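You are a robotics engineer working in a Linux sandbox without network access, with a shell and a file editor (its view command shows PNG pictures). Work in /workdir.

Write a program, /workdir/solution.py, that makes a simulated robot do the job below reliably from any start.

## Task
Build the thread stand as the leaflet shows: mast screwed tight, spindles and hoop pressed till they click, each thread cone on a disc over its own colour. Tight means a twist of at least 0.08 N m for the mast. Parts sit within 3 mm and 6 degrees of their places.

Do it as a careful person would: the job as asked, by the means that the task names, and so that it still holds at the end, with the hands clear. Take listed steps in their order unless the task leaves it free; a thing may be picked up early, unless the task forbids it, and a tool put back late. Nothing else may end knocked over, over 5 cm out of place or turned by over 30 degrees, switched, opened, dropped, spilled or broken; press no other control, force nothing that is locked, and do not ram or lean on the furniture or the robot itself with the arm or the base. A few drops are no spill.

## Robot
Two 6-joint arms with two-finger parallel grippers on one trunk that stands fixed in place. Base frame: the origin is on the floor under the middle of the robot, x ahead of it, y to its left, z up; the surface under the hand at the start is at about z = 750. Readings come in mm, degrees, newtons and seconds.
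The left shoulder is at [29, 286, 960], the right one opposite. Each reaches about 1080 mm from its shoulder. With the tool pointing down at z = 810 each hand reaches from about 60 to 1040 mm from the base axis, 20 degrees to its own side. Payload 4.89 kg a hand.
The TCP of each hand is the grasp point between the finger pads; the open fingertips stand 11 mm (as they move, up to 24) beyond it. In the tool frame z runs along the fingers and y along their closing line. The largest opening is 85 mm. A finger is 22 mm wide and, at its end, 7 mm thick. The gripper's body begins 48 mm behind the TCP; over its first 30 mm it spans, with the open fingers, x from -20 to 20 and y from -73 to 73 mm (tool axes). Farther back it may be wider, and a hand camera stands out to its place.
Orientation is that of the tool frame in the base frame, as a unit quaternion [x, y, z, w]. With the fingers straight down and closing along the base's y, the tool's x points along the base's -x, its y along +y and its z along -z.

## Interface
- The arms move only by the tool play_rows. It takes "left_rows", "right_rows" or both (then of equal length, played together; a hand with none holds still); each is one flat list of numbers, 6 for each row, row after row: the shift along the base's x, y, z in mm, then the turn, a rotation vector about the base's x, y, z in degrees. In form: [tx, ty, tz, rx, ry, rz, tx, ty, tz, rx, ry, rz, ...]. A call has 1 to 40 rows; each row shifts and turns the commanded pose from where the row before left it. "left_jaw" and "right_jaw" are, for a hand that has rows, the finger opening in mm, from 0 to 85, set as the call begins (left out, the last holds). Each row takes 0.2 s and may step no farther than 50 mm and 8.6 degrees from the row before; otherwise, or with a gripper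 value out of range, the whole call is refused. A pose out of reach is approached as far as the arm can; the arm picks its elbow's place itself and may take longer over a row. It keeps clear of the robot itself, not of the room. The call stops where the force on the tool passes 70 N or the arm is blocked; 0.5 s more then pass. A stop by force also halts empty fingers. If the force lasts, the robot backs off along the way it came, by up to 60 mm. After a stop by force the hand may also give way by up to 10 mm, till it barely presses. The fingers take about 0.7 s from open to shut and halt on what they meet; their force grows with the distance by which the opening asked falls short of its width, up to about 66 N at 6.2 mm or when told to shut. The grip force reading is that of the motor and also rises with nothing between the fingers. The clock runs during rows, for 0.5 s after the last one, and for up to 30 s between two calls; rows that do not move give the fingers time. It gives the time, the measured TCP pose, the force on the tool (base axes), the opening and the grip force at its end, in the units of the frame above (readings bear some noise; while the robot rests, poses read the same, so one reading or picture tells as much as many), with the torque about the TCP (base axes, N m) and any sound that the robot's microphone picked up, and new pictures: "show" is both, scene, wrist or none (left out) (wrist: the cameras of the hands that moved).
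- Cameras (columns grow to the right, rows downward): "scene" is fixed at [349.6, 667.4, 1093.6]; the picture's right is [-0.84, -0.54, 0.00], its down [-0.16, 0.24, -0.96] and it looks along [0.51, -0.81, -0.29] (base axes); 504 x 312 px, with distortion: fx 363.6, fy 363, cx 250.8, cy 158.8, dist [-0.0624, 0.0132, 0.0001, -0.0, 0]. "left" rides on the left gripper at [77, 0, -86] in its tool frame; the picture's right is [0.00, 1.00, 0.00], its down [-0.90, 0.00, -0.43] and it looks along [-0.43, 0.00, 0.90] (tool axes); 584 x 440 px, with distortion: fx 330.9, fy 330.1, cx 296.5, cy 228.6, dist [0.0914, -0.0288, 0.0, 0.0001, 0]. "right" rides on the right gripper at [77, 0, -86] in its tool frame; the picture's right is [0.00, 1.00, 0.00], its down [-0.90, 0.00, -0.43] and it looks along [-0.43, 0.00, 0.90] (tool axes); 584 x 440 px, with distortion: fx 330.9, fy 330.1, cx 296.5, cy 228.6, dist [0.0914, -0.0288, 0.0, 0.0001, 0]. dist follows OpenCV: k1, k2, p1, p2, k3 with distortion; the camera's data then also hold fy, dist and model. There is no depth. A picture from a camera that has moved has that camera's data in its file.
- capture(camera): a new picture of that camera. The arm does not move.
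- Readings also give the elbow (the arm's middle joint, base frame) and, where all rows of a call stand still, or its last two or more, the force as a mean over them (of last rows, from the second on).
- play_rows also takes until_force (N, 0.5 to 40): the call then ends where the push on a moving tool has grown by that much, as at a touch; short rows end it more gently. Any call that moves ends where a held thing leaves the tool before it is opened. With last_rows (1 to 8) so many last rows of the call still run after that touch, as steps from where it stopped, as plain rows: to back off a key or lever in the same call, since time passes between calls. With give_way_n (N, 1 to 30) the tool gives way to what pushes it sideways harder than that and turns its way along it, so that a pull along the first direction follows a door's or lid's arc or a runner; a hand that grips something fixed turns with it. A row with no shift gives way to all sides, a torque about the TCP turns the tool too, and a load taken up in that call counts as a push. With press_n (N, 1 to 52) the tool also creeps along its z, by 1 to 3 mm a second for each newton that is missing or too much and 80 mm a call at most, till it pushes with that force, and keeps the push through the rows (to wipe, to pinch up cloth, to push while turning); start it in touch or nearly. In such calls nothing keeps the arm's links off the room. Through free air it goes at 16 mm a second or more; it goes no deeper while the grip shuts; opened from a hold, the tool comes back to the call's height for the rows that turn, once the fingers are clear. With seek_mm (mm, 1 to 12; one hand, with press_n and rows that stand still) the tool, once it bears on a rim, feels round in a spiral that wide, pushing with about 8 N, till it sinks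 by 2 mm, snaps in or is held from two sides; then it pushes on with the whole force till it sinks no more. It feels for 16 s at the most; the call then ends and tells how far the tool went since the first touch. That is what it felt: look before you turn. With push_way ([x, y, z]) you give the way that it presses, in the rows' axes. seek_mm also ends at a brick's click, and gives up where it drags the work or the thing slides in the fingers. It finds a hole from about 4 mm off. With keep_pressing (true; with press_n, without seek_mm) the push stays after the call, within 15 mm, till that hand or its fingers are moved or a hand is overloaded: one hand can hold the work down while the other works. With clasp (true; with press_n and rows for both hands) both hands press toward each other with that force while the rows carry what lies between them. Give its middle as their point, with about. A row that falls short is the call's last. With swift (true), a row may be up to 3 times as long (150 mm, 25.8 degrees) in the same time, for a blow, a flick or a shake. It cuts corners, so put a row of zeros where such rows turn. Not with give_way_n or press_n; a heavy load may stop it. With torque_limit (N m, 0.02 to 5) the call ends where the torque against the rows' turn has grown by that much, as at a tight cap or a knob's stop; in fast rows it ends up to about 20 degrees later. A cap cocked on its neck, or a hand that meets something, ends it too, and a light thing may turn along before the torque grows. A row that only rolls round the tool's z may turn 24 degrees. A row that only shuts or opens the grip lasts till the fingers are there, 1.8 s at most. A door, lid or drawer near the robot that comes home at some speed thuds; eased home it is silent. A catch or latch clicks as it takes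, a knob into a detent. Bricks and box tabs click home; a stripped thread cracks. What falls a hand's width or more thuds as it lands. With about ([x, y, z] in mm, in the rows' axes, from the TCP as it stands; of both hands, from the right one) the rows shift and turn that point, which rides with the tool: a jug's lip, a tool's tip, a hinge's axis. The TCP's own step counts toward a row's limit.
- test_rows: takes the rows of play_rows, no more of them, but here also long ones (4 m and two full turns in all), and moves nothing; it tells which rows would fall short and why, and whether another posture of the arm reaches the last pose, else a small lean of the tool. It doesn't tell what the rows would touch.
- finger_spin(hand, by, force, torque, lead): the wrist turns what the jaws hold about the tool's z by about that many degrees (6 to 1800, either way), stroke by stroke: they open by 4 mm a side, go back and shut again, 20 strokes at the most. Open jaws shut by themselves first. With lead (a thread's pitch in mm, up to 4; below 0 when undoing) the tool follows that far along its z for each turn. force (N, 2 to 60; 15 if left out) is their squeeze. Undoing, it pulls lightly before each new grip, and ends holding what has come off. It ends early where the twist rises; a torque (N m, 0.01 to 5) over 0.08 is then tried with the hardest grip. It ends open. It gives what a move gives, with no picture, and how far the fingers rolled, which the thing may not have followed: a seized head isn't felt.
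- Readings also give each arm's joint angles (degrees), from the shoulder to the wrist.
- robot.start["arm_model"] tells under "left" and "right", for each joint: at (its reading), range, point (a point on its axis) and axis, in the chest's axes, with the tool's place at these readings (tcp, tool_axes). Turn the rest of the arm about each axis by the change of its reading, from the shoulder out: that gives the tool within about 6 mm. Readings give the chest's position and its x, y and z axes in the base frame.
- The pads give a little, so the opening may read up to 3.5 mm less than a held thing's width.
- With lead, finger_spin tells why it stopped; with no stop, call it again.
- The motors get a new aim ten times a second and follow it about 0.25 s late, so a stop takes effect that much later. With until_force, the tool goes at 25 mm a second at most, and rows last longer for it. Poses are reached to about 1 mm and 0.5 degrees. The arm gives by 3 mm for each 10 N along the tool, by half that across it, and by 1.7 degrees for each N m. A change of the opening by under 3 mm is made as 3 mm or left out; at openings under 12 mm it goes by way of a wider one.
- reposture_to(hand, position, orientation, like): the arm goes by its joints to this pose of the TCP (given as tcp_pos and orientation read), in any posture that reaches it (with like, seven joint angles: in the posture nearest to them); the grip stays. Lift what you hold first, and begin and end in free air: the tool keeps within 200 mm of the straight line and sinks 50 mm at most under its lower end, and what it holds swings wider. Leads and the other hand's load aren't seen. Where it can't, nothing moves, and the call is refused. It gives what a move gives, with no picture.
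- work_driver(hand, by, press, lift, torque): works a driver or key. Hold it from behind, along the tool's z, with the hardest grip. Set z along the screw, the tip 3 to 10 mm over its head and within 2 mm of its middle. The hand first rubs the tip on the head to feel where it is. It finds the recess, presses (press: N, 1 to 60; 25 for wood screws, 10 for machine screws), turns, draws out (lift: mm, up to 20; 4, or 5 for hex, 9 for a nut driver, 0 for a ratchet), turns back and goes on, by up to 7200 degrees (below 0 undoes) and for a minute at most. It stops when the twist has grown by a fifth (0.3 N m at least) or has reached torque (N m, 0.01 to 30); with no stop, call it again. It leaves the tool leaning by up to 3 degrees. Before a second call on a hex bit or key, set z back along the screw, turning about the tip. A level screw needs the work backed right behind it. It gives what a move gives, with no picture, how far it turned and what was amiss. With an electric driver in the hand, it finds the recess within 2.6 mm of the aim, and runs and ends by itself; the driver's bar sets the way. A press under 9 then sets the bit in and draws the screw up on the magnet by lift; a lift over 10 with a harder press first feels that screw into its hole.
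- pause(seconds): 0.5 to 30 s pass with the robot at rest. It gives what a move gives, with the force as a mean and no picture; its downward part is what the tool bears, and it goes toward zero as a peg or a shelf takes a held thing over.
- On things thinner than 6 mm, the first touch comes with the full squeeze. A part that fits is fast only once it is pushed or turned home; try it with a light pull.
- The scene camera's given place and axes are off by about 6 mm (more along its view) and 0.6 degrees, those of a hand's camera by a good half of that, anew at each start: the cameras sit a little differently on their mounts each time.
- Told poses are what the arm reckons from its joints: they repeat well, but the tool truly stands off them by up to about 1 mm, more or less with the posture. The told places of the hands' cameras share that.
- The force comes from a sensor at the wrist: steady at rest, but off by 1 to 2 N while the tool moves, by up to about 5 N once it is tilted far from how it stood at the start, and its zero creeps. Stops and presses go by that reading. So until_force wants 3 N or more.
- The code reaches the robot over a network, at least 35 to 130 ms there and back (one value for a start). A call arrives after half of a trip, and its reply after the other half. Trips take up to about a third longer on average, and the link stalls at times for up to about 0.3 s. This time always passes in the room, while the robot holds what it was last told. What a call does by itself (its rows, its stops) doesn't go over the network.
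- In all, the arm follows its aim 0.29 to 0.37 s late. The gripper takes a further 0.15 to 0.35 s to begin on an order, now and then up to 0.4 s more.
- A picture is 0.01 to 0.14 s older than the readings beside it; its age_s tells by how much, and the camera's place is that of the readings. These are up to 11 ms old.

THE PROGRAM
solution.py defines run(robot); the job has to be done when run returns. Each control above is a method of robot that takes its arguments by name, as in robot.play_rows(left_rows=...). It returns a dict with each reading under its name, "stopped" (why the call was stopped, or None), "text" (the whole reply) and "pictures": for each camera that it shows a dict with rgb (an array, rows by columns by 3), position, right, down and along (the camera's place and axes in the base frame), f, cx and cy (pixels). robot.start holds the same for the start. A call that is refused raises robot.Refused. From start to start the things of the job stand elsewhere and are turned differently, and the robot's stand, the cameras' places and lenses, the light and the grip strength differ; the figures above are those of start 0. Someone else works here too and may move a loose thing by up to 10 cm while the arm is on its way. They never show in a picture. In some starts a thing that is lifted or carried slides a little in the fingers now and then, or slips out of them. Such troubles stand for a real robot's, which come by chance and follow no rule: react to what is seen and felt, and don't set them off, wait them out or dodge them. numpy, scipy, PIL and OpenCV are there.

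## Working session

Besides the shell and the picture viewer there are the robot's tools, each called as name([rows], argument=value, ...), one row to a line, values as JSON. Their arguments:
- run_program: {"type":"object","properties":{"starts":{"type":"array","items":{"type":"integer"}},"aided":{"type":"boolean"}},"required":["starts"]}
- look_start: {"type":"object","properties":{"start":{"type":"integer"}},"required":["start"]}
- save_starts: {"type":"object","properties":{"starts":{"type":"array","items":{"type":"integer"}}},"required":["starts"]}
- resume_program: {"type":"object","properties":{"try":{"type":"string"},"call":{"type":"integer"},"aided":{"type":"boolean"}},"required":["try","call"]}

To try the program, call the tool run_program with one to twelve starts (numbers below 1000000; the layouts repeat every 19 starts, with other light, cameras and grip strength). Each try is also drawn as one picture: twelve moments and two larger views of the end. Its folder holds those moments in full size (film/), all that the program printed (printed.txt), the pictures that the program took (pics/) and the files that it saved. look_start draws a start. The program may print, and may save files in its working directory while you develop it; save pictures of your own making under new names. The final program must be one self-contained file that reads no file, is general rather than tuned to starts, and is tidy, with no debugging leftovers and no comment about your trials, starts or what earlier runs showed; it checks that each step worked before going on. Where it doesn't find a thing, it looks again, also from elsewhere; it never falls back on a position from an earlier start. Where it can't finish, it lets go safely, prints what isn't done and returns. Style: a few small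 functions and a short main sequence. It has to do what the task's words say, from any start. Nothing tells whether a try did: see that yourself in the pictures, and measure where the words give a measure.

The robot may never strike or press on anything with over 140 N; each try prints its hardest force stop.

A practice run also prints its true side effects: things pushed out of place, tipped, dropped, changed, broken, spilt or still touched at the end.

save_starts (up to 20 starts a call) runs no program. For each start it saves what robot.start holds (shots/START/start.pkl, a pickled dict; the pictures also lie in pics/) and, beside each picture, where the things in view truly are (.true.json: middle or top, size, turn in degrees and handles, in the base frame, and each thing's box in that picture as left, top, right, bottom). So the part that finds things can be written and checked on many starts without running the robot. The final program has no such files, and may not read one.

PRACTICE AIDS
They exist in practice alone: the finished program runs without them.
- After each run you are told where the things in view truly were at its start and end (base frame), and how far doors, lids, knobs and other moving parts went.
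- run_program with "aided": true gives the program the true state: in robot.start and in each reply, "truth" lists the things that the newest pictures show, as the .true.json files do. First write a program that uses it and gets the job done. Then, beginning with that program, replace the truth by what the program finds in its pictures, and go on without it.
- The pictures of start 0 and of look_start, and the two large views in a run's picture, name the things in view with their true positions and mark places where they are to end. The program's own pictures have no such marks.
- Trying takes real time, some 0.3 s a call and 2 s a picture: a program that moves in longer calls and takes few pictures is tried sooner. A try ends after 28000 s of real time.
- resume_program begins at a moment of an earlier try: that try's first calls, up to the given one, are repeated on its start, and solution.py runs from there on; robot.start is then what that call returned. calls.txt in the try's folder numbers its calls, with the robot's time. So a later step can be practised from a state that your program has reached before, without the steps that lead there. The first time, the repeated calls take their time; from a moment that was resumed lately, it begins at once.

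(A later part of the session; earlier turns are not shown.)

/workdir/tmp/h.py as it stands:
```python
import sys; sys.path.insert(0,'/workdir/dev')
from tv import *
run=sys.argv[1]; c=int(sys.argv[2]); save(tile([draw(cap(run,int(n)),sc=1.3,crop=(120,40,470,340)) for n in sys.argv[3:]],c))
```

run_program(starts=[200,201,202,203,204,205,206,207], aided=true)

```text
start 200: the program ran to its end; ended at 920 s after 317 calls; force stops 0; side effects: none; picture: runs/039_start200/film.png
truly, at the start (base frame, mm): thread stand base middle [878.0, 10.0, 768.0], turned -92.0 degrees; cone disc middle [686.0, 349.0, 763.0], turned 140.0 degrees; purple thread cone middle [927.0, 250.0, 792.0], turned -90.0 degrees; cone disc middle [700.0, 250.0, 763.0], turned -90.0 degrees; yellow thread cone middle [855.0, 318.0, 792.0], turned -90.0 degrees; cone disc middle [700.0, 182.0, 763.0], turned -90.0 degrees; green thread cone middle [927.0, 182.0, 792.0], turned -90.0 degrees; cone disc middle [772.0, 318.0, 763.0], turned -90.0 degrees; cream thread cone middle [855.0, 182.0, 792.0], turned -90.0 degrees; cone disc middle [772.0, 250.0, 763.0], turned -90.0 degrees; red thread cone middle [946.0, 342.0, 792.0], turned 5.0 degrees; cone disc middle [772.0, 182.0, 763.0], turned -90.0 degrees; blue thread cone middle [855.0, 250.0, 792.0], turned -90.0 degrees; spindle middle [798.0, -149.0, 813.0], turned -89.0 degrees; spindle middle [799.0, -199.0, 813.0], turned -89.0 degrees; spindle middle [800.0, -249.0, 813.0], turned -89.0 degrees
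truly, at the end (base frame, mm): thread stand base middle [739.0, 4.0, 768.0], turned -87.0 degrees; cone disc middle [686.0, 349.0, 763.0], turned 140.0 degrees; cone disc middle [700.0, 250.0, 763.0], turned -90.0 degrees; yellow thread cone middle [855.0, 318.0, 792.0], turned -90.0 degrees; cone disc middle [700.0, 182.0, 763.0], turned -90.0 degrees; green thread cone middle [927.0, 182.0, 792.0], turned -90.0 degrees; cone disc middle [772.0, 318.0, 763.0], turned -90.0 degrees; cream thread cone middle [855.0, 182.0, 792.0], turned -90.0 degrees; cone disc middle [772.0, 250.0, 763.0], turned -90.0 degrees; red thread cone middle [946.0, 342.0, 792.0], turned 5.0 degrees; cone disc middle [772.0, 182.0, 763.0], turned -90.0 degrees; spindle middle [742.0, -60.0, 817.0], turned 113.0 degrees; spindle middle [793.0, 39.0, 817.0], turned -146.0 degrees; spindle middle [796.0, -25.0, 817.0], turned 147.0 degrees; spindle middle [735.0, 68.0, 817.0], turned -86.0 degrees; spindle middle [681.0, 33.0, 817.0], turned -16.0 degrees
t419 Trouble: the right hand did not get to its place: the held thing left the tool.
t434 Trouble: the spindle slipped out of the fingers.
t687 Trouble: the spindle is not where it was.
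t728 Trouble: the spindle is not where it was.
t768 Trouble: the spindle is not where it was.
t910 The stand is built.

start 201: the program ran to its end; ended at 1474 s after 469 calls; force stops 0; side effects: none; picture: runs/039_start201/film.png
truly, at the start (base frame, mm): thread stand base middle [770.0, 20.0, 768.0], turned -88.0 degrees; cone disc middle [600.0, 332.0, 763.0], turned -90.0 degrees; purple thread cone middle [827.0, 264.0, 792.0], turned -90.0 degrees; cone disc middle [600.0, 264.0, 763.0], turned -90.0 degrees; yellow thread cone middle [755.0, 332.0, 792.0], turned -90.0 degrees; cone disc middle [601.0, 196.0, 763.0], turned -90.0 degrees; green thread cone middle [825.0, 186.0, 792.0], turned 7.0 degrees; cone disc middle [669.0, 350.0, 763.0], turned 96.0 degrees; cream thread cone middle [756.0, 196.0, 792.0], turned -90.0 degrees; cone disc middle [672.0, 264.0, 763.0], turned -90.0 degrees; red thread cone middle [827.0, 332.0, 792.0], turned -90.0 degrees; cone disc middle [698.0, 201.0, 763.0], turned 169.0 degrees; blue thread cone middle [738.0, 266.0, 792.0], turned 136.0 degrees; spindle middle [731.0, -147.0, 813.0], turned -91.0 degrees; spindle middle [730.0, -197.0, 813.0], turned -91.0 degrees; spindle middle [729.0, -247.0, 813.0], turned -91.0 degrees
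truly, at the end (base frame, mm): thread stand base middle [733.0, 20.0, 768.0], turned -86.0 degrees; cone disc middle [600.0, 332.0, 763.0], turned -90.0 degrees; purple thread cone middle [827.0, 264.0, 792.0], turned -90.0 degrees; cone disc middle [600.0, 264.0, 763.0], turned -90.0 degrees; yellow thread cone middle [755.0, 332.0, 792.0], turned -90.0 degrees; cone disc middle [601.0, 196.0, 763.0], turned -90.0 degrees; green thread cone middle [825.0, 186.0, 792.0], turned 7.0 degrees; cone disc middle [669.0, 350.0, 763.0], turned 96.0 degrees; cream thread cone middle [756.0, 196.0, 792.0], turned -90.0 degrees; cone disc middle [672.0, 264.0, 763.0], turned -90.0 degrees; red thread cone middle [827.0, 332.0, 792.0], turned -90.0 degrees; cone disc middle [698.0, 201.0, 763.0], turned 169.0 degrees; blue thread cone middle [738.0, 266.0, 792.0], turned 136.0 degrees; spindle middle [729.0, 84.0, 817.0], turned -177.0 degrees; spindle middle [676.0, 49.0, 817.0], turned 41.0 degrees; spindle middle [679.0, -15.0, 817.0], turned -97.0 degrees
t447 Trouble: the right hand did not get to its place: the held thing left the tool.
t448 Trouble: the spindle slipped out of the fingers.
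t617 Trouble: the spindle slipped out of the fingers.
t668 Trouble: the fingers did not get hold of the spindle.
t770 Trouble: the spindle had to be pushed out.
t878 Trouble: the spindle had to be pushed out.
t989 Trouble: the spindle had to be pushed out.
t1100 Trouble: the spindle had to be pushed out.
t1216 Trouble: the spindle had to be pushed out.
t1464 The stand is built.

start 202: the program ran to its end; ended at 886 s after 292 calls; force stops 0; side effects: none; picture: runs/039_start202/film.png
truly, at the start (base frame, mm): thread stand base middle [631.0, 12.0, 768.0], turned -81.0 degrees; cone disc middle [555.0, 362.0, 763.0], turned -7.0 degrees; purple thread cone middle [774.0, 263.0, 792.0], turned -91.0 degrees; cone disc middle [547.0, 269.0, 763.0], turned -91.0 degrees; yellow thread cone middle [704.0, 333.0, 792.0], turned -91.0 degrees; cone disc middle [545.0, 201.0, 763.0], turned -91.0 degrees; green thread cone middle [802.0, 190.0, 792.0], turned 9.0 degrees; cone disc middle [621.0, 335.0, 763.0], turned -91.0 degrees; cream thread cone middle [700.0, 197.0, 792.0], turned -91.0 degrees; cone disc middle [619.0, 267.0, 763.0], turned -91.0 degrees; red thread cone middle [776.0, 331.0, 792.0], turned -91.0 degrees; cone disc middle [617.0, 199.0, 763.0], turned -91.0 degrees; blue thread cone middle [702.0, 265.0, 792.0], turned -91.0 degrees; spindle middle [665.0, -150.0, 813.0], turned -90.0 degrees; spindle middle [665.0, -200.0, 813.0], turned -90.0 degrees; spindle middle [665.0, -250.0, 813.0], turned -90.0 degrees
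truly, at the end (base frame, mm): thread stand base middle [631.0, 12.0, 768.0], turned -81.0 degrees; cone disc middle [555.0, 362.0, 763.0], turned -7.0 degrees; purple thread cone middle [774.0, 263.0, 792.0], turned -91.0 degrees; cone disc middle [547.0, 269.0, 763.0], turned -91.0 degrees; yellow thread cone middle [704.0, 333.0, 792.0], turned -91.0 degrees; cone disc middle [545.0, 201.0, 763.0], turned -91.0 degrees; green thread cone middle [802.0, 190.0, 792.0], turned 9.0 degrees; cone disc middle [621.0, 335.0, 763.0], turned -91.0 degrees; cream thread cone middle [700.0, 197.0, 792.0], turned -91.0 degrees; cone disc middle [619.0, 267.0, 763.0], turned -91.0 degrees; red thread cone middle [776.0, 331.0, 792.0], turned -91.0 degrees; cone disc middle [617.0, 199.0, 763.0], turned -91.0 degrees; blue thread cone middle [702.0, 265.0, 792.0], turned -91.0 degrees; spindle middle [620.0, 75.0, 817.0], turned -171.0 degrees; spindle middle [581.0, -29.0, 817.0], turned 39.0 degrees; spindle middle [640.0, -50.0, 817.0], turned 154.0 degrees
t485 Trouble: the spindle slipped out of the fingers.
t610 Trouble: the spindle slipped out of the fingers.
t876 The stand is built.

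start 203: the program ran to its end; ended at 1214 s after 465 calls; force stops 1, the hardest at 70 N; side effects: none; picture: runs/039_start203/film.png
truly, at the start (base frame, mm): thread stand base middle [835.0, -102.0, 768.0], turned -91.0 degrees; cone disc middle [644.0, 207.0, 763.0], turned -173.0 degrees; purple thread cone middle [877.0, 150.0, 792.0], turned -90.0 degrees; cone disc middle [650.0, 150.0, 763.0], turned -90.0 degrees; yellow thread cone middle [782.0, 275.0, 789.0], turned -109.0 degrees; cone disc middle [650.0, 82.0, 763.0], turned -90.0 degrees; green thread cone middle [877.0, 82.0, 792.0], turned -90.0 degrees; cone disc middle [722.0, 218.0, 763.0], turned -90.0 degrees; cream thread cone middle [805.0, 82.0, 792.0], turned -90.0 degrees; cone disc middle [722.0, 150.0, 763.0], turned -90.0 degrees; red thread cone middle [877.0, 218.0, 792.0], turned -90.0 degrees; cone disc middle [722.0, 82.0, 763.0], turned -90.0 degrees; blue thread cone middle [805.0, 150.0, 792.0], turned -90.0 degrees; spindle middle [765.0, -250.0, 813.0], turned -90.0 degrees; spindle middle [765.0, -300.0, 813.0], turned -90.0 degrees; spindle middle [765.0, -350.0, 813.0], turned -90.0 degrees
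truly, at the end (base frame, mm): thread stand base middle [674.0, -95.0, 768.0], turned -93.0 degrees; cone disc middle [644.0, 207.0, 763.0], turned -173.0 degrees; purple thread cone middle [877.0, 150.0, 792.0], turned -90.0 degrees; cone disc middle [650.0, 150.0, 763.0], turned -90.0 degrees; yellow thread cone middle [782.0, 275.0, 789.0], turned -109.0 degrees; cone disc middle [650.0, 82.0, 763.0], turned -90.0 degrees; green thread cone middle [877.0, 82.0, 792.0], turned -90.0 degrees; cone disc middle [722.0, 218.0, 763.0], turned -90.0 degrees; cream thread cone middle [805.0, 82.0, 792.0], turned -90.0 degrees; cone disc middle [722.0, 150.0, 763.0], turned -90.0 degrees; red thread cone middle [877.0, 218.0, 792.0], turned -90.0 degrees; cone disc middle [722.0, 82.0, 763.0], turned -90.0 degrees; blue thread cone middle [805.0, 150.0, 792.0], turned -90.0 degrees; spindle middle [671.0, -160.0, 817.0], turned 101.0 degrees; spindle middle [620.0, -60.0, 817.0], turned -132.0 degrees; spindle middle [617.0, -124.0, 817.0], turned 167.0 degrees
t430 Trouble: the spindle slipped out of the fingers.
t502 Trouble: the spindle slipped out of the fingers.
t580 Trouble: the right hand did not get to its place: the held thing left the tool.
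t738 Trouble: the spindle slipped out of the fingers.
t753 Trouble: the spindle is not on its seat.
t1204 The stand is built.

start 204: the program ran to its end; ended at 1000 s after 355 calls; force stops 0; side effects: none; picture: runs/039_start204/film.png
truly, at the start (base frame, mm): thread stand base middle [887.0, -83.0, 768.0], turned -97.0 degrees; cone disc middle [705.0, 237.0, 763.0], turned 153.0 degrees; purple thread cone middle [927.0, 150.0, 792.0], turned -90.0 degrees; cone disc middle [700.0, 150.0, 763.0], turned -90.0 degrees; yellow thread cone middle [855.0, 218.0, 792.0], turned -90.0 degrees; cone disc middle [700.0, 82.0, 763.0], turned -90.0 degrees; green thread cone middle [927.0, 82.0, 792.0], turned -90.0 degrees; cone disc middle [772.0, 218.0, 763.0], turned -90.0 degrees; cream thread cone middle [855.0, 82.0, 792.0], turned -90.0 degrees; cone disc middle [772.0, 150.0, 763.0], turned -90.0 degrees; red thread cone middle [923.0, 247.0, 792.0], turned 58.0 degrees; cone disc middle [772.0, 82.0, 763.0], turned -90.0 degrees; blue thread cone middle [855.0, 150.0, 792.0], turned -90.0 degrees; spindle middle [806.0, -248.0, 813.0], turned -87.0 degrees; spindle middle [808.0, -298.0, 813.0], turned -87.0 degrees; spindle middle [811.0, -348.0, 813.0], turned -87.0 degrees
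truly, at the end (base frame, mm): thread stand base middle [687.0, -76.0, 768.0], turned -94.0 degrees; cone disc middle [705.0, 237.0, 763.0], turned 153.0 degrees; purple thread cone middle [927.0, 150.0, 792.0], turned -90.0 degrees; cone disc middle [700.0, 150.0, 763.0], turned -90.0 degrees; yellow thread cone middle [855.0, 218.0, 792.0], turned -90.0 degrees; cone disc middle [700.0, 82.0, 763.0], turned -90.0 degrees; green thread cone middle [927.0, 82.0, 792.0], turned -90.0 degrees; cone disc middle [772.0, 218.0, 763.0], turned -90.0 degrees; cream thread cone middle [855.0, 82.0, 792.0], turned -90.0 degrees; cone disc middle [772.0, 150.0, 763.0], turned -90.0 degrees; red thread cone middle [923.0, 247.0, 792.0], turned 58.0 degrees; cone disc middle [772.0, 82.0, 763.0], turned -90.0 degrees; blue thread cone middle [855.0, 150.0, 792.0], turned -90.0 degrees; spindle middle [691.0, -12.0, 817.0], turned -1.0 degrees; spindle middle [744.0, -48.0, 817.0], turned -161.0 degrees; spindle middle [740.0, -112.0, 817.0], turned -161.0 degrees
t510 Trouble: the right hand did not get to its place: the held thing left the tool.
t545 Trouble: the spindle slipped out of the fingers.
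t559 Trouble: the spindle is not on its seat.
t758 Trouble: the spindle slipped out of the fingers.
t991 The stand is built.

start 205: the program ran to its end; ended at 999 s after 331 calls; force stops 0; side effects: none; picture: runs/039_start205/film.png
truly, at the start (base frame, mm): thread stand base middle [773.0, 76.0, 768.0], turned 1.0 degrees; cone disc middle [711.0, 364.0, 763.0], turned 103.0 degrees; purple thread cone middle [927.0, 301.0, 792.0], turned -91.0 degrees; cone disc middle [700.0, 306.0, 763.0], turned -91.0 degrees; yellow thread cone middle [857.0, 370.0, 792.0], turned -91.0 degrees; cone disc middle [699.0, 238.0, 763.0], turned -91.0 degrees; green thread cone middle [926.0, 233.0, 792.0], turned -91.0 degrees; cone disc middle [774.0, 372.0, 763.0], turned -91.0 degrees; cream thread cone middle [854.0, 234.0, 792.0], turned -91.0 degrees; cone disc middle [772.0, 304.0, 763.0], turned -91.0 degrees; red thread cone middle [929.0, 369.0, 792.0], turned -91.0 degrees; cone disc middle [771.0, 236.0, 763.0], turned -91.0 degrees; blue thread cone middle [855.0, 302.0, 792.0], turned -91.0 degrees; spindle middle [815.0, -100.0, 813.0], turned -90.0 degrees; spindle middle [815.0, -150.0, 813.0], turned -90.0 degrees; spindle middle [815.0, -200.0, 813.0], turned -90.0 degrees
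truly, at the end (base frame, mm): thread stand base middle [692.0, 73.0, 768.0], turned 4.0 degrees; cone disc middle [711.0, 364.0, 763.0], turned 103.0 degrees; purple thread cone middle [927.0, 301.0, 792.0], turned -91.0 degrees; cone disc middle [700.0, 306.0, 763.0], turned -91.0 degrees; yellow thread cone middle [857.0, 370.0, 792.0], turned -91.0 degrees; cone disc middle [699.0, 238.0, 763.0], turned -91.0 degrees; green thread cone middle [926.0, 233.0, 792.0], turned -91.0 degrees; cone disc middle [774.0, 372.0, 763.0], turned -91.0 degrees; cream thread cone middle [854.0, 234.0, 792.0], turned -91.0 degrees; cone disc middle [772.0, 304.0, 763.0], turned -91.0 degrees; red thread cone middle [929.0, 369.0, 792.0], turned -91.0 degrees; cone disc middle [771.0, 236.0, 763.0], turned -91.0 degrees; blue thread cone middle [855.0, 302.0, 792.0], turned -91.0 degrees; spindle middle [721.0, 131.0, 817.0], turned -117.0 degrees; spindle middle [757.0, 77.0, 817.0], turned 5.0 degrees; spindle middle [728.0, 20.0, 817.0], turned -17.0 degrees
t459 Trouble: the spindle slipped out of the fingers.
t522 Trouble: the spindle slipped out of the fingers.
t602 Trouble: the fingers did not get hold of the spindle.
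t705 Trouble: the spindle cannot be handed over.
t989 The stand is built.

start 206: the program ran to its end; ended at 1027 s after 361 calls; force stops 0; side effects: none; picture: runs/039_start206/film.png
truly, at the start (base frame, mm): thread stand base middle [879.0, 15.0, 768.0], turned -94.0 degrees; cone disc middle [700.0, 318.0, 763.0], turned -90.0 degrees; purple thread cone middle [927.0, 250.0, 792.0], turned -90.0 degrees; cone disc middle [700.0, 250.0, 763.0], turned -90.0 degrees; yellow thread cone middle [855.0, 318.0, 792.0], turned -90.0 degrees; cone disc middle [700.0, 182.0, 763.0], turned -90.0 degrees; green thread cone middle [935.0, 163.0, 792.0], turned 77.0 degrees; cone disc middle [772.0, 318.0, 763.0], turned -90.0 degrees; cream thread cone middle [855.0, 182.0, 792.0], turned -90.0 degrees; cone disc middle [786.0, 248.0, 763.0], turned -124.0 degrees; red thread cone middle [927.0, 318.0, 792.0], turned -90.0 degrees; cone disc middle [762.0, 174.0, 763.0], turned -88.0 degrees; blue thread cone middle [856.0, 239.0, 792.0], turned -91.0 degrees; spindle middle [805.0, -153.0, 813.0], turned -90.0 degrees; spindle middle [805.0, -203.0, 813.0], turned -90.0 degrees; spindle middle [805.0, -253.0, 813.0], turned -90.0 degrees
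truly, at the end (base frame, mm): thread stand base middle [727.0, -31.0, 768.0], turned -82.0 degrees; cone disc middle [700.0, 318.0, 763.0], turned -90.0 degrees; purple thread cone middle [927.0, 250.0, 792.0], turned -90.0 degrees; cone disc middle [700.0, 250.0, 763.0], turned -90.0 degrees; yellow thread cone middle [855.0, 318.0, 792.0], turned -90.0 degrees; cone disc middle [700.0, 182.0, 763.0], turned -90.0 degrees; green thread cone middle [935.0, 163.0, 792.0], turned 77.0 degrees; cone disc middle [772.0, 318.0, 763.0], turned -90.0 degrees; cream thread cone middle [855.0, 182.0, 792.0], turned -90.0 degrees; cone disc middle [786.0, 248.0, 763.0], turned -124.0 degrees; red thread cone middle [927.0, 318.0, 792.0], turned -90.0 degrees; cone disc middle [762.0, 174.0, 763.0], turned -88.0 degrees; blue thread cone middle [856.0, 239.0, 792.0], turned -91.0 degrees; spindle middle [718.0, 32.0, 817.0], turned -70.0 degrees; spindle middle [668.0, -8.0, 817.0], turned -21.0 degrees; spindle middle [736.0, -95.0, 817.0], turned -19.0 degrees
t121 Trouble: the left hand did not get to its place: stopped in row 13 (left hand): the held thing left the tool; the commanded pose is now the measured one.
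t576 Trouble: the spindle slipped out of the fingers.
t625 Trouble: the right hand did not get to its place: the held thing left the tool.
t626 Trouble: the spindle slipped out of the fingers.
t640 Trouble: the spindle is not on its seat.
t707 Trouble: the spindle is not where it was.
t788 Trouble: the spindle has to be laid aside.
t1018 The stand is built.

start 207: the program ran to its end; ended at 646 s after 216 calls; force stops 0; side effects: spindle3 is still touched; picture: runs/039_start207/film.png
truly, at the start (base frame, mm): thread stand base middle [772.0, -83.0, 768.0], turned -89.0 degrees; cone disc middle [602.0, 224.0, 763.0], turned -91.0 degrees; purple thread cone middle [827.0, 150.0, 792.0], turned -91.0 degrees; cone disc middle [601.0, 156.0, 763.0], turned -91.0 degrees; yellow thread cone middle [757.0, 220.0, 792.0], turned -91.0 degrees; cone disc middle [599.0, 88.0, 763.0], turned -91.0 degrees; green thread cone middle [826.0, 83.0, 792.0], turned -91.0 degrees; cone disc middle [683.0, 215.0, 763.0], turned 3.0 degrees; cream thread cone middle [754.0, 84.0, 792.0], turned -91.0 degrees; cone disc middle [672.0, 154.0, 763.0], turned -91.0 degrees; red thread cone middle [858.0, 217.0, 792.0], turned 52.0 degrees; cone disc middle [664.0, 78.0, 763.0], turned 44.0 degrees; blue thread cone middle [755.0, 152.0, 792.0], turned -91.0 degrees; spindle middle [712.0, -243.0, 813.0], turned -88.0 degrees; spindle middle [714.0, -293.0, 813.0], turned -88.0 degrees; spindle middle [717.0, -343.0, 813.0], turned -88.0 degrees
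truly, at the end (base frame, mm): thread stand base middle [688.0, -80.0, 768.0], turned -94.0 degrees; cone disc middle [602.0, 224.0, 763.0], turned -91.0 degrees; purple thread cone middle [827.0, 150.0, 792.0], turned -91.0 degrees; cone disc middle [601.0, 156.0, 763.0], turned -91.0 degrees; yellow thread cone middle [757.0, 220.0, 792.0], turned -91.0 degrees; cone disc middle [599.0, 88.0, 763.0], turned -91.0 degrees; green thread cone middle [826.0, 83.0, 792.0], turned -91.0 degrees; cone disc middle [683.0, 215.0, 763.0], turned 3.0 degrees; cream thread cone middle [754.0, 84.0, 792.0], turned -91.0 degrees; cone disc middle [672.0, 154.0, 763.0], turned -91.0 degrees; red thread cone middle [858.0, 217.0, 792.0], turned 52.0 degrees; cone disc middle [664.0, 78.0, 763.0], turned 44.0 degrees; blue thread cone middle [755.0, 152.0, 792.0], turned -91.0 degrees; spindle middle [693.0, -17.0, 817.0], turned -2.0 degrees; spindle middle [714.0, -293.0, 813.0], turned -88.0 degrees; spindle middle [717.0, -343.0, 813.0], turned -88.0 degrees
t454 Trouble: the right hand did not get to its place: the held thing left the tool.
t560 Trouble: the spindle slipped out of the fingers.
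t576 Trouble: the spindle is not on its seat.
t646 Trouble: the spindle has to be laid aside.
t646 Trouble: there is no free way for the right hand.
t646 Trouble: there is no free way for the right hand.
t646 Trouble: there is no free way for the right hand.
t646 Trouble: there is no free way for the right hand.
t646 Trouble: there is no free way for the right hand.
t646 Trouble: there is no free way for the right hand.
t646 Trouble: there is no free way for the right hand.
t646 Trouble: there is no free way for the right hand.
t646 Trouble: there is no free way for the right hand.
t646 Not mounted: spindle, spindle, spindle, spindle, spindle.
t646 Trouble: there is no free way for the right hand.
t646 Trouble: there is no free way for the right hand.
t646 Trouble: there is no free way for the right hand.
t646 Trouble: there is no free way for the right hand.
t646 Trouble: there is no free way for the right hand.
t646 Trouble: there is no free way for the right hand.
t646 Trouble: there is no free way for the right hand.
t646 Trouble: there is no free way for the right hand.
t646 Trouble: there is no free way for the right hand.
t646 Trouble: there is no free way for the right hand.
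t646 Trouble: there is no free way for the right hand.
t646 Trouble: there is no free way for the right hand.
```

```bash
cd /workdir; dev/keep 039; dev/v 039_start207 'laid aside' 0 13 2 170; echo; dev/v 039_start206 'laid aside' 0 13 8 170; echo; dev/v 039_start201 'get hold' 0 10 0 170; grep -E "^found|^best_pinch|pushed out" runs/039_start201/log.txt | tail -19 | cut -c1-150
```

```text
4.1G	/workdir/keep
found spindle[660.2 -88.4 773.8] l94 h1 err[-20.4 -22.1 -46.7] m0.42[0.17, 0.02, 0.69]
plan spindle[660.2 -88.4 773.8] l94 h1 err[-20.4 -22.1 -46.7] -> None 
best_pinch spindle[660.2 -88.4 773.8] l94 h1 err[-20.4 -22.1 -46.7] -> right held [52.9 -1.5 17.5] t94 9 (3.4s)
 #210 t635 r rows=17 jaw=16.8 [654.1 -32.3 859.6] h76 l12 F [0.3 1.0 0.5] w 17.2 0.1 
#211 recheck spindle[660.0 -88.1 773.8] l94 h1 err[-20.7 -21.8 -46.7] d[-0.3 0.3] m0.42 
 #212 t640 r uf=5 rows=20 [667.6 -34.9 790.7] h76 l12 F [-0.7 0.9 1.1] w 17.2 0.0 
#213 recheck spindle[659.7 -87.5 773.8] l94 h1 err[-20.9 -21.2 -46.7] d[-0.2 0.6] m0.34 
 #214 t642 r rows=6 jaw=0.0 [667.6 -34.9 790.8] h76 l12 F [-0.3 0.8 0.9] w 8.1 43.6 
 #215 t644 r uf=12 rows=6 [667.4 -35.2 804.8] h76 l12 F [-0.1 0.7 -1.1] w 8.1 44.1 
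 #216 t646 r rows=7 [667.3 -35.4 834.5] h76 l12 F [-0.7 0.7 -0.1] w 8.1 43.7 
free_place [867.8 -375.4 790.9] (4.1s)
PRINT Trouble: the spindle has to be laid aside.
PRINT Trouble: there is no free way for the right hand.
PRINT Trouble: there is no free way for the right hand.

plan spindle[693.3 -62.8 774.1] l93 h1 err[-2.0 0.7 0.0] -> None 
best_pinch spindle[693.3 -62.8 774.1] l93 h1 err[-2.0 0.7 0.0] -> left held [48.4 0.0 96.4] t37 16 (3.1s)
 #265 t770 r rows=23 [419.6 -419.6 1169.9] h0 l0 F [-0.1 1.0 0.5] w 85.1 0.1 
 #266 t777 l rows=34 jaw=23.8 [672.9 100.8 827.1] h97 l56 F [1.0 -2.1 0.0] w 24.1 0.0 
#267 recheck spindle[695.7 -66.8 774.1] l93 h1 err[0.5 -3.3 0.0] d[2.4 -4.0] m0.39 
 #268 t782 l uf=5 rows=21 [682.6 43.1 789.3] h97 l56 F [-0.4 -1.3 -0.3] w 24.1 0.0 ["row 20: touch; the commanded pose now lies on the row's line, as far along as the too
#269 recheck spindle[695.2 -66.8 774.1] l93 h1 err[-0.1 -3.3 0.0] d[-0.5 0.0] m0.22 
 #270 t784 l rows=6 jaw=0.0 [682.8 43.2 789.7] h97 l56 F [1.3 -1.4 0.2] w 8.1 47.0 
 #271 t786 l uf=12 rows=6 [682.3 43.2 803.6] h97 l56 F [0.5 -2.5 -0.8] w 8.1 46.6 
 #272 t788 l rows=7 [682.5 43.2 833.3] h97 l56 F [0.9 -2.0 -0.6] w 8.1 46.6 
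free_place [638.5 165.6 789.3] (3.8s)
PRINT Trouble: the spindle has to be laid aside.
 #273 t798 l rows=26 [639.1 165.8 833.8] h142 l56 F [-1.0 -1.7 -1.1] w 8.1 47.1 
 #274 t803 l uf=5 rows=40 [638.3 165.6 775.9] h142 l56 F [-0.6 -2.1 -0.7] w 8.1 46.9 ["row 18: touch; the commanded pose now lies on the row's line, as far along as the t
 #275 t805 l rows=6 jaw=23.8 [638.1 165.3 776.1] h142 l56 F [-1.2 -2.2 -1.1] w 23.5 0.1 
 #276 t807 l rows=6 [592.8 199.9 815.7] h142 l56 F [-0.7 -2.0 -1.6] w 23.5 0.1 
 #277 t815 l rows=40 [420.4 420.4 1169.1] h0 l0 F [0.5 -0.2 -0.1] w 23.5 0.1 
 #278 t820 r rows=21 jaw=85.0 [599.7 -30.9 1055.9] h-0 l3 F [0.1 0.7 1.2] w 85.1 0.1 
#279 check_base True base[725.7 -31.0 750.0] l0 h38 err[-1.3 -0.0 0.0] m0.74 

find_parts spindle missing 0 at [688.8 -12.7] round 0 (1.0s)
plan spindle[569.6 165.9 762.0] l0 h0 err[-159.4 81.9 -4.0] -> left held [-0.0 -0.0 88.5] t0 
 #208 t656 r rows=20 [420.5 -419.4 1170.0] h0 l0 F [-0.4 0.4 -0.5] w 85.2 0.1 
 #209 t660 l rows=21 jaw=23.8 [570.2 166.3 920.3] h4 l0 F [-0.9 -0.7 -0.3] w 23.6 0.0 
#210 recheck spindle[568.3 167.7 762.0] l0 h0 err[-160.7 83.7 -4.0] d[-1.3 1.8] m0.29 
 #211 t665 l uf=5 rows=20 [567.9 167.8 851.1] h4 l0 F [-1.0 -0.7 0.3] w 23.6 0.0 
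#212 recheck spindle[566.2 167.6 762.0] l0 h0 err[-162.8 83.6 -4.0] d[-2.1 -0.0] m0.33 
 #213 t668 l rows=6 jaw=0.0 [567.8 167.8 851.2] h4 l0 F [-0.8 -0.7 0.4] w 0.0 38.5 
PRINT Trouble: the fingers did not get hold of the spindle.
found spindle[ 729.4 -197.4  762.0] l0 h0 err[-0.6 -0.4  0.0] m0.41[0.54, 0.28, 0.16]
found spindle[796.9 -29.4 775.2] l98 h-1 err[ 52.0 119.3 -44.7] m0.39[0.13, -0.0, 0.65]
found spindle[569.6 165.9 762.0] l0 h0 err[-159.4   81.9   -4.0] m0.25[0.21, 0.06, -0.44]
found spindle[718.9 -27.1 774.5] l95 h0 err[ 0.9  0.7 -1.0] m0.44[0.21, -0.06, 0.62]
best_pinch spindle[718.9 -27.1 774.5] l95 h0 err[ 0.9  0.7 -1.0] -> None (3.1s)
PRINT Trouble: the spindle had to be pushed out.
found spindle[718.8 -27.0 774.4] l95 h-0 err[ 1.0  0.8 -1.2] m0.44[0.22, -0.11, 0.57]
best_pinch spindle[718.8 -27.0 774.4] l95 h-0 err[ 1.0  0.8 -1.2] -> None (3.0s)
PRINT Trouble: the spindle had to be pushed out.
found spindle[716.6 -28.4 774.4] l96 h0 err[ 1.3  0.3 -1.5] m0.43[0.2, -0.14, 0.6]
best_pinch spindle[716.6 -28.4 774.4] l96 h0 err[ 1.3  0.3 -1.5] -> None (1.1s)
PRINT Trouble: the spindle had to be pushed out.
found spindle[716.5 -28.4 774.6] l96 h-0 err[ 1.2  0.3 -1.5] m0.43[0.19, -0.14, 0.53]
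best_pinch spindle[716.5 -28.4 774.6] l96 h-0 err[ 1.2  0.3 -1.5] -> None (1.1s)
PRINT Trouble: the spindle had to be pushed out.
found spindle[715.7 -29.0 774.3] l95 h0 err[ 0.4 -0.2 -1.4] m0.43[0.19, -0.15, 0.57]
best_pinch spindle[715.7 -29.0 774.3] l95 h0 err[ 0.4 -0.2 -1.4] -> None (3.2s)
PRINT Trouble: the spindle had to be pushed out.
found spindle[720.5 -31.9 774.3] l95 h-1 err[-0.1 -0.3 -1.1] m0.44[0.24, -0.12, 0.61]
```

```bash
cd /workdir; for k in 0 1 2 3 4; do dev/v 039_start201 'pushed out' $k 5 0 120 | grep -E "uf=" ; done; grep -E "^found|^plan|^recheck|PRINT" runs/039_start200/log.txt | sed -n '/slipped/,$p' | cut -c1-150 | head -30; echo; grep -E "^found|^plan|^recheck|PRINT|uf=5|until_force=5" runs/039_start205/log.txt | sed -n '/slipped/,$p' | cut -c1-170 | sed -n '4,26p'; c=$(grep -B22 -m1 'pushed out' runs/039_start201/log.txt | grep picture | tr -dc '0-9\n' | tail -4 | head -3); dev/py tmp/h.py 039_start201 3 $c
```

```text
 #238 t765 r uf=4 rows=31 [691.1 88.2 789.1] h1 l40 F [1.6 0.1 -0.5] w 0.0 38.8 ["row 30: touch; the commanded pose now 
 #240 t768 r uf=12 rows=9 [692.0 57.8 790.7] h1 l40 F [0.9 -0.2 -0.8] w 0.0 38.7 
 #267 t873 r uf=4 rows=31 [695.8 86.5 786.2] h-89 l32 F [0.6 -0.5 -0.3] w 0.0 38.5 ["row 31: touch; the commanded pose n
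 #269 t876 r uf=12 rows=9 [696.6 56.6 788.0] h-89 l32 F [1.1 0.2 -0.7] w 0.0 38.5 
 #296 t982 r uf=4 rows=31 [695.8 97.7 788.0] h-32 l48 F [1.0 -1.6 -0.6] w 0.0 38.8 ["row 30: touch; the commanded pose n
 #298 t988 r uf=12 rows=20 [694.1 19.0 789.2] h-32 l48 F [1.2 -1.0 -1.8] w 0.0 39.1 
 #325 t1093 r uf=4 rows=31 [695.5 76.9 788.0] h28 l48 F [-1.0 0.3 -0.2] w 0.0 38.3 ["row 30: touch; the commanded pose n
 #327 t1099 r uf=12 rows=20 [693.9 -1.9 789.2] h28 l48 F [0.6 0.7 -1.8] w 0.0 38.8 
 #354 t1208 r uf=4 rows=31 [695.0 83.6 784.9] h-84 l40 F [0.9 -0.7 1.5] w 0.0 27.6 
 #356 t1214 r uf=12 rows=20 [693.3 5.0 785.8] h-84 l40 F [1.0 -0.4 -0.8] w 0.0 27.0 
PRINT Trouble: the spindle slipped out of the fingers.
found spindle[ 853.8 -149.2  762.0] l0 h0 err[54.8 49.8  0.0] m0.44[0.49, 0.2, 0.71]
found spindle[1044.2  -40.0  762.0] l0 h-0 err[143.2  25.0  56.0] m0.27[0.14, 0.04, -0.06]
plan spindle[ 853.8 -149.2  762.0] l0 h0 err[54.8 49.8  0.0] -> right held [-0.0  0.0 88.5] t0 
recheck spindle[ 854.0 -149.2  762.0] l0 h0 err[55.0 49.8  0.0] d[0.2 0.1] m0.56 
recheck spindle[ 854.0 -149.5  762.0] l0 h0 err[55.0 49.5  0.0] d[-0.0 -0.3] m0.63 
plan spindle[ 800.0 -199.9  762.0] l0 h0 err[ 1.0 -0.9  0.0] -> right held [ 0.0  0.0 88.5] t0 
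recheck spindle[ 799.9 -200.0  762.0] l0 h0 err[ 0.9 -1.0  0.0] d[-0.1 -0.1] m0.66 
recheck spindle[ 799.9 -200.2  762.0] l0 h0 err[ 0.9 -1.2  0.0] d[-0.0 -0.1] m0.67 
plan spindle[ 855.2 -198.6  762.0] l0 h-0 err[55.2 50.4  0.0] -> right held [ 0.0  0.0 88.5] t0 
recheck spindle[ 855.0 -199.3  762.0] l0 h-0 err[55.0 49.7  0.0] d[-0.2 -0.7] m0.50 
recheck spindle[ 854.9 -199.5  762.0] l0 h-0 err[54.9 49.5  0.0] d[-0.2 -0.2] m0.62 
plan spindle[ 801.4 -250.0  762.0] l0 h0 err[ 1.4 -1.0  0.0] -> right held [ 0.0  0.0 88.5] t0 
recheck spindle[ 801.2 -250.3  762.0] l0 h0 err[ 1.2 -1.3  0.0] d[-0.2 -0.3] m0.67 
recheck spindle[ 801.2 -250.0  762.0] l0 h0 err[ 1.2 -1.0  0.0] d[0.0 0.2] m0.64 
plan spindle[ 856.4 -248.8  762.0] l0 h-0 err[ -44.6 -183.8   56.0] -> right held [ 0.0  0.0 88.5] t0 
recheck spindle[ 856.5 -249.7  762.0] l0 h-0 err[ -44.5 -184.7   56.0] d[ 0.1 -0.9] m0.53 
recheck spindle[ 856.4 -249.7  762.0] l0 h-0 err[ -44.6 -184.7   56.0] d[-0.1 -0.0] m0.64 
plan spindle[1044.2  -40.0  762.0] l0 h-0 err[143.2  25.0  56.0] -> right held [53.7  0.0 66.2] t45 
PRINT Trouble: the spindle is not where it was.
found spindle[1050.8    0.5  762.0] l0 h0 err[149.8  65.5  56.0] m0.26[0.39, -0.0, -0.49]
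plan spindle[1050.8    0.5  762.0] l0 h0 err[149.8  65.5  56.0] -> None 
PRINT Trouble: the spindle is not where it was.
found spindle[1049.2    0.3  762.0] l0 h0 err[148.2  65.3  56.0] m0.26[0.36, 0.06, -0.49]
plan spindle[1049.2    0.3  762.0] l0 h0 err[148.2  65.3  56.0] -> None 
PRINT Trouble: the spindle is not where it was.
found spindle[861.9 -97.4 760.3] l93 h-0 err[ 1.1 -1.1  0.3] m0.46[0.16, 0.13, 0.55]
plan spindle[861.9 -97.4 760.3] l93 h-0 err[ 1.1 -1.1  0.3] -> right held [32.8  0.0 11.0] t105 side 
recheck spindle[864.3 -95.7 760.3] l93 h-0 err[3.5 0.6 0.3] d[2.4 1.7] m0.36 
recheck spindle[865.4 -94.6 760.3] l93 h-0 err[4.5 1.7 0.3] d[1.1 1.0] m0.19 

recheck spindle[ 814.6 -149.1  762.0] l0 h0 err[-0.4  0.9  0.0] d[0.1 1.0] m0.62 
  #143 t510 r play until_force=5 rows=20 [ 814.6 -148.9  850.3] h50 l0 F [-0.7  0.2  0.4] Mz 0.02 w 24.1 0.1 
recheck spindle[ 814.8 -149.0  762.0] l0 h0 err[-0.2  1.0  0.0] d[0.3 0.2] m0.64 
PRINT Trouble: the spindle slipped out of the fingers.
found spindle[804.5 -21.8 756.0] l76 h0 err[-0.2  0.3  0.2] m0.43[0.22, 0.04, 0.64]
plan spindle[804.5 -21.8 756.0] l76 h0 err[-0.2  0.3  0.2] -> right held [-27.0   0.0  19.8] t75 side 
recheck spindle[806.8 -24.5 756.0] l76 h0 err[ 2.1 -2.4  0.2] d[ 2.3 -2.7] m0.31 
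  #178 t599 r play until_force=5 rows=20 [789.5  -3.6 775.8] h-50 l1 F [-0.3 -0.3  0.4] Mz 0.03 w 23.1 0.0 
recheck spindle[805.4 -22.4 756.0] l76 h0 err[ 0.7 -0.3  0.2] d[-1.4  2.2] m0.32 
PRINT Trouble: the fingers did not get hold of the spindle.
found spindle[805.1 -20.9 755.9] l76 h0 err[-0.3  0.5  0.3] m0.45[0.26, 0.1, 0.67]
plan spindle[805.1 -20.9 755.9] l76 h0 err[-0.3  0.5  0.3] -> right held [-24.7   0.0   4.8] t118 side 
recheck spindle[804.9 -20.3 755.9] l76 h0 err[-0.5  1.1  0.3] d[-0.2  0.6] m0.45 
  #207 t684 r play until_force=5 rows=20 [795.7  -9.6 775.7] h-49 l42 F [-1.1 -1.0  1.2] Mz -0.1 w 24.1 0.1 
recheck spindle[805.1 -21.0 755.9] l76 h0 err[-0.3  0.4  0.3] d[ 0.2 -0.7] m0.54 
  #214 t705 l play until_force=5 rows=27 [ 631.5   54.0 1053.5] h0 l59 F [ 1.9  0.2 -0.8] Mz -0.24 w 48.4 0.4 ["stopped in row 22 (left hand): the force on the tool chang
PRINT Trouble: the spindle cannot be handed over.
  #219 t721 r play until_force=5 rows=40 [795.7  -9.5 776.0] h-49 l42 F [-1.0 -0.1  2.3] Mz -0.05 w 7.5 68.9 ["stopped in row 14 (right hand): the force on the tool chang
found spindle[ 814.4 -199.9  762.0] l0 h0 err[-0.6  0.1  0.0] m0.41[0.51, 0.19, 0.38]
found spindle[ 869.2 -149.8  762.0] l0 h0 err[54.2 50.2  0.0] m0.41[0.48, 0.15, 0.64]
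found spindle[811.8 -20.7 756.4] l78 h0 err[-0.4  0.2  0.1] m0.42[0.18, 0.11, 0.7]
plan spindle[811.8 -20.7 756.4] l78 h0 err[-0.4  0.2  0.1] -> right held [-24.7  -0.0   5.2] t118 side 
recheck spindle[811.9 -20.5 756.4] l78 h0 err[-0.3  0.4  0.1] d[0.1 0.2] m0.43 
```

View /workdir/tmp/a.png

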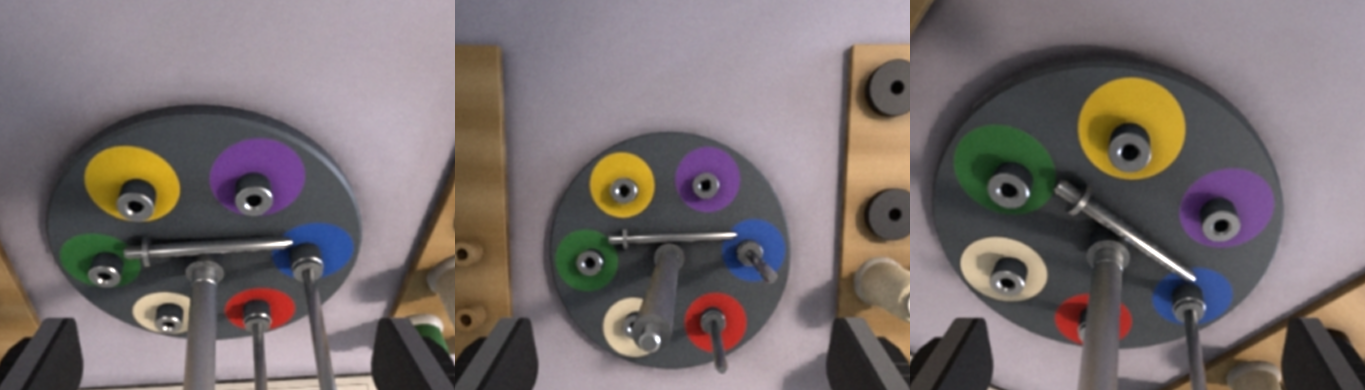

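```bash
cd /workdir; dev/v 039_start205 'get hold' 0 2 0 150; dev/v 039_start205 'handed over' 0 6 0 190; grep -A9 't118 side' runs/039_start205/log.txt | tail -3 | cut -c1-150;  grep -A22 't118 side' runs/039_start205/log.txt | tail -14 | cut -c1-170 | grep -v picture | head -8; cat runs/03[5-9]*/log.txt | grep -c ' side *$'; cat runs/03[5-9]*/log.txt | grep -E "PRINT" | sed 's/:[^:]*stopped.*//' | sort | uniq -c | sort -rn
```

```text
recheck spindle[805.4 -22.4 756.0] l76 h0 err[0.7 -0.3 0.2] d[-1.4 2.2] m0.32 
 #180 t602 r rows=6 jaw=0.0 [789.5 -3.6 775.8] h-50 l1 F [-0.1 -0.3 0.6] w 17.2 68.5 
PRINT Trouble: the fingers did not get hold of the spindle.
 #209 t686 r rows=6 jaw=0.0 [795.8 -9.6 776.1] h-49 l42 F [-0.9 -0.6 2.7] w 7.5 68.8 
 #210 t688 r uf=12 rows=6 [796.2 -9.8 789.5] h-49 l42 F [-1.2 -0.8 1.0] w 7.5 68.9 
 #211 t690 r rows=7 [796.4 -9.8 819.6] h-49 l42 F [-1.1 -1.0 0.4] w 7.5 68.5 
 #212 t695 r rows=20 [631.1 -34.6 1017.2] h-90 l59 F [0.4 -0.6 0.1] w 7.5 68.8 
 #213 t700 l rows=18 jaw=47.8 [631.5 127.0 1095.2] h-0 l59 F [1.8 0.2 -0.2] w 48.0 0.1 
 #214 t705 l uf=5 rows=27 [631.5 54.0 1053.5] h0 l59 F [1.9 0.2 -0.8] w 48.4 0.4 ["row 22: touch; the commanded pose now lies on the row's line, as far along as the tool got"]
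PRINT Trouble: the spindle cannot be handed over.
  #248 t805 r play rows=6 jaw=0.0 [803.4  -8.8 776.6] h-51 l40 F [-1.7 -1.2  3.5] Mz -0.11 w 8.1 68.6 
  #249 t807 r play until_force=12 rows=6 [803.2  -9.0 789.6] h-51 l40 F [-1.5 -1.1  0.4] Mz -0.15 w 8.1 68.3 
  #250 t809 r play rows=7 [803.2  -8.8 819.8] h-51 l40 F [-0.6  0.0  0.1] Mz -0.01 w 8.1 68.2 
  #250 t809 r play rows=7 [803.2  -8.8 819.8] h-51 l40 F [-0.6  0.0  0.1] Mz -0.01 w 8.1 68.2 
  #251 t814 r play rows=20 [ 632.3  -34.8 1017.3] h-90 l59 F [-0.1 -0.5  0.3] Mz 0.04 w 8.1 69.4 
  #252 t818 l play rows=18 jaw=47.8 [ 634.3  126.7 1094.9] h-1 l59 F [ 1.4  0.3 -0.9] Mz -0.19 w 48.0 0.0 
  #253 t824 l play until_force=5 rows=27 [ 631.8   31.6 1039.8] h-0 l59 F [ 1.3  0.2 -1.4] Mz -0.19 w 48.0 0.1 
  #254 t827 l play rows=6 jaw=0.0 [ 632.1   31.6 1041.7] h-0 l58 F [ 1.8 -1.0  4.2] Mz -0.18 w 8.1 68.6 
  #255 t830 r play rows=6 jaw=23.8 [ 631.8  -34.7 1015.6] h-90 l56 F [ 0.0 -0.3  0.3] Mz 0.04 w 24.4 0.0 ["right hand out of reach, approached as far as the arm can: row 
  #256 t832 r play rows=8 [ 629.3 -126.2 1078.9] h-90 l56 F [ 0.1 -0.4  0.0] Mz 0.05 w 24.4 0.1 
  #257 t838 r play rows=26 [ 420.7 -420.6 1169.9] h0 l0 F [0.0 0.2 0.6] Mz 0.01 w 24.4 0.1 
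73
     44 PRINT Trouble: the spindle slipped out of the fingers.
     26 PRINT Trouble: the spindle had to be slid out.
     22 PRINT Trouble: the right hand did not get to its place: None.
     21 PRINT Trouble: there is no free way for the right hand.
     21 PRINT The stand is built.
     18 PRINT Trouble: the disc slipped out of the fingers.
     16 PRINT Trouble: the spindle is not on its seat.
     13 PRINT Trouble: the cone slipped out of the fingers.
     11 PRINT Trouble: there is no cone to be had.
     10 PRINT Trouble: the spindle is not where it was.
     10 PRINT Trouble: the disc had to be slid out.
      8 PRINT Trouble: the right hand did not get to its place: the held thing left the tool.
      7 PRINT Trouble: the fingers did not get hold of the spindle.
      6 PRINT Trouble: there is no mast to be had.
      6 PRINT Trouble: the spindle had to be shifted.
      5 PRINT Trouble: the spindle had to be pushed out.
      5 PRINT Trouble: the cone is not where it was.
      4 PRINT Trouble: the spindle has slid in the fingers.
      4 PRINT Trouble: the mast slipped out of the fingers.
      4 PRINT Trouble: the disc is not on its seat.
      3 PRINT Trouble: there is no spindle to be had.
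      3 PRINT Trouble: the hoop slipped out of the fingers.
      3 PRINT Trouble: the disc is not where it was.
      2 PRINT Trouble: the spindle has to be laid aside.
      2 PRINT Trouble: the mast is not on its seat.
      2 PRINT Trouble: the left hand did not get to its place
      2 PRINT Trouble: the hand met something on its way to the spindle.
      2 PRINT Trouble: the hand met something on its way to the disc.
      2 PRINT Trouble: the fingers did not get hold of the mast.
      2 PRINT Trouble: the fingers did not get hold of the cone.
      2 PRINT Not mounted: spindle, spindle, spindle, spindle, spindle.
      1 PRINT Trouble: the spindle cannot be handed over.
      1 PRINT Trouble: the right hand met something.
      1 PRINT Trouble: the right hand did not get to its place
      1 PRINT Trouble: the mast had to be slid out.
      1 PRINT Trouble: the hand met something on its way to the cone.
      1 PRINT Trouble: the fingers did not get hold of the disc.
      1 PRINT Trouble: the disc has slid in the fingers.
      1 PRINT Trouble: the disc had to be shifted.
      1 PRINT Not mounted: spindle, spindle, spindle, spindle.
      1 PRINT Not mounted: spindle, disc, disc, disc, disc, disc, disc, cone, cone, cone, cone, cone, cone, hoop.
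      1 PRINT Not mounted: mast, spindle, spindle, spindle, spindle, spindle, spindle, disc, disc, disc, disc, disc, disc, cone, cone, cone, cone, cone, cone, hoop.
      1 PRINT Not mounted: disc, disc, disc, disc, cone, cone, cone, cone, cone, cone, hoop.
      1 PRINT Not mounted: disc, cone, cone, cone, cone, cone, cone, hoop.
      1 PRINT Not mounted: cone, cone, hoop.
      1 PRINT Not mounted: cone, cone, cone, cone, hoop.
```

```bash
cd /workdir; grep -c "place: None" runs/03[5-9]*/log.txt | grep -v ':0'; grep -H "Not mounted" runs/03[5-9]*/log.txt | cut -c1-90; f=$(grep -l "place: None" runs/03[5-9]*/log.txt | head -1); dev/v $f 'place: None' 0 7 3 220
```

```text
runs/036_start176/log.txt:1
runs/036_start178/log.txt:21
runs/035_start150/log.txt:PRINT Not mounted: spindle, spindle, spindle, spindle, spindle.
runs/035_start157/log.txt:PRINT Not mounted: spindle, spindle, spindle, spindle.
runs/036_start171/log.txt:PRINT Not mounted: cone, cone, hoop.
runs/036_start173/log.txt:PRINT Not mounted: disc, cone, cone, cone, cone, cone, cone, hoo
runs/036_start177/log.txt:PRINT Not mounted: cone, cone, cone, cone, hoop.
runs/036_start178/log.txt:PRINT Not mounted: spindle, disc, disc, disc, disc, disc, disc, 
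runs/038_start192/log.txt:PRINT Not mounted: disc, disc, disc, disc, cone, cone, cone, con
runs/038_start193/log.txt:PRINT Not mounted: mast, spindle, spindle, spindle, spindle, spi
runs/039_start207/log.txt:PRINT Not mounted: spindle, spindle, spindle, spindle, spindle.
#445 settle_rod spindle[1109.3 -229.7 811.9] l94 h0 err[277.2 -148.5 43.1] m0.16[0.05, 0.22, 0.08] axis[0.37, 0.93, -0.07] (7.9s)
 #446 t1347 r rows=24 jaw=85.0 [905.4 -163.6 933.2] h-70 l4 F [1.4 -0.4 -0.6] w 85.2 0.1 
#447  #448 t1352 r rows=20 jaw=85.0 [994.4 -159.5 914.2] h0 l20 F [1.4 -1.4 0.0] w 85.2 0.1 
#449  #450 t1354 r rows=12 jaw=85.0 [999.2 -160.0 941.2] h0 l18 F [0.7 -0.8 -0.4] w 85.2 0.1 ['right hand out of reach, approached as far as the arm can: row 4 (row 4: joint 3 at its end (1 is at the shoulder); short by 24.0 
PRINT Trouble: the right hand did not get to its place: None.
 #451 t1356 r rows=6 jaw=85.0 [999.2 -160.0 940.8] h0 l18 F [1.0 -1.0 -0.2] w 85.2 0.0 
 #452 t1358 r rows=6 [963.3 -164.4 1007.5] h0 l18 F [0.6 -0.9 -0.3] w 85.2 0.0 
 #453 t1362 r rows=17 jaw=85.0 [598.7 -41.3 1055.7] h0 l3 F [1.0 -0.6 -0.8] w 85.2 0.1 
```

```bash
cd /workdir; grep -h "out of reach" runs/03[4-9]*/log.txt | sed -E 's/ F \[.*\[.(right|left) hand out of reach, approached as far as the arm can//' | cut -c1-250 | awk 'NR%3==0' | head -20; grep -c "out of reach" runs/03[7-9]*/log.txt | grep -v ':0'; diff <(sed -n '/def reaches/,/def room/p' old/ctx9/e_arm.py) <(sed -n '/def reaches/,/def room/p' src/e_arm.py)
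```

```text
  #647 t2093 r play rows=6 [663.9 188.5 918.9] h54 l48: row 1 (row 1: the arm would meet the other arm; short by 18.0 mm and 0.0 degrees)']
  #653 t2103 r play rows=6 [663.9 188.5 918.9] h54 l48: row 1 (row 1: the arm would meet the other arm; short by 18.0 mm and 0.0 degrees)']
  #659 t2113 r play rows=6 [663.9 188.5 918.9] h54 l48: row 1 (row 1: the arm would meet the other arm; short by 18.0 mm and 0.0 degrees)']
  #665 t2122 r play rows=6 [663.9 188.5 918.9] h54 l48: row 1 (row 1: the arm would meet the other arm; short by 18.0 mm and 0.0 degrees)']
  #671 t2131 r play rows=6 [663.9 188.5 918.8] h54 l48: row 1 (row 1: the arm would meet the other arm; short by 18.0 mm and 0.0 degrees)']
  #677 t2140 r play rows=6 [663.9 188.5 918.9] h54 l48: row 1 (row 1: the arm would meet the other arm; short by 18.0 mm and 0.0 degrees)']
  #683 t2149 r play rows=6 [663.9 188.5 918.9] h54 l48: row 1 (row 1: the arm would meet the other arm; short by 18.0 mm and 0.0 degrees)']
runs/039_start205/log.txt:1
```

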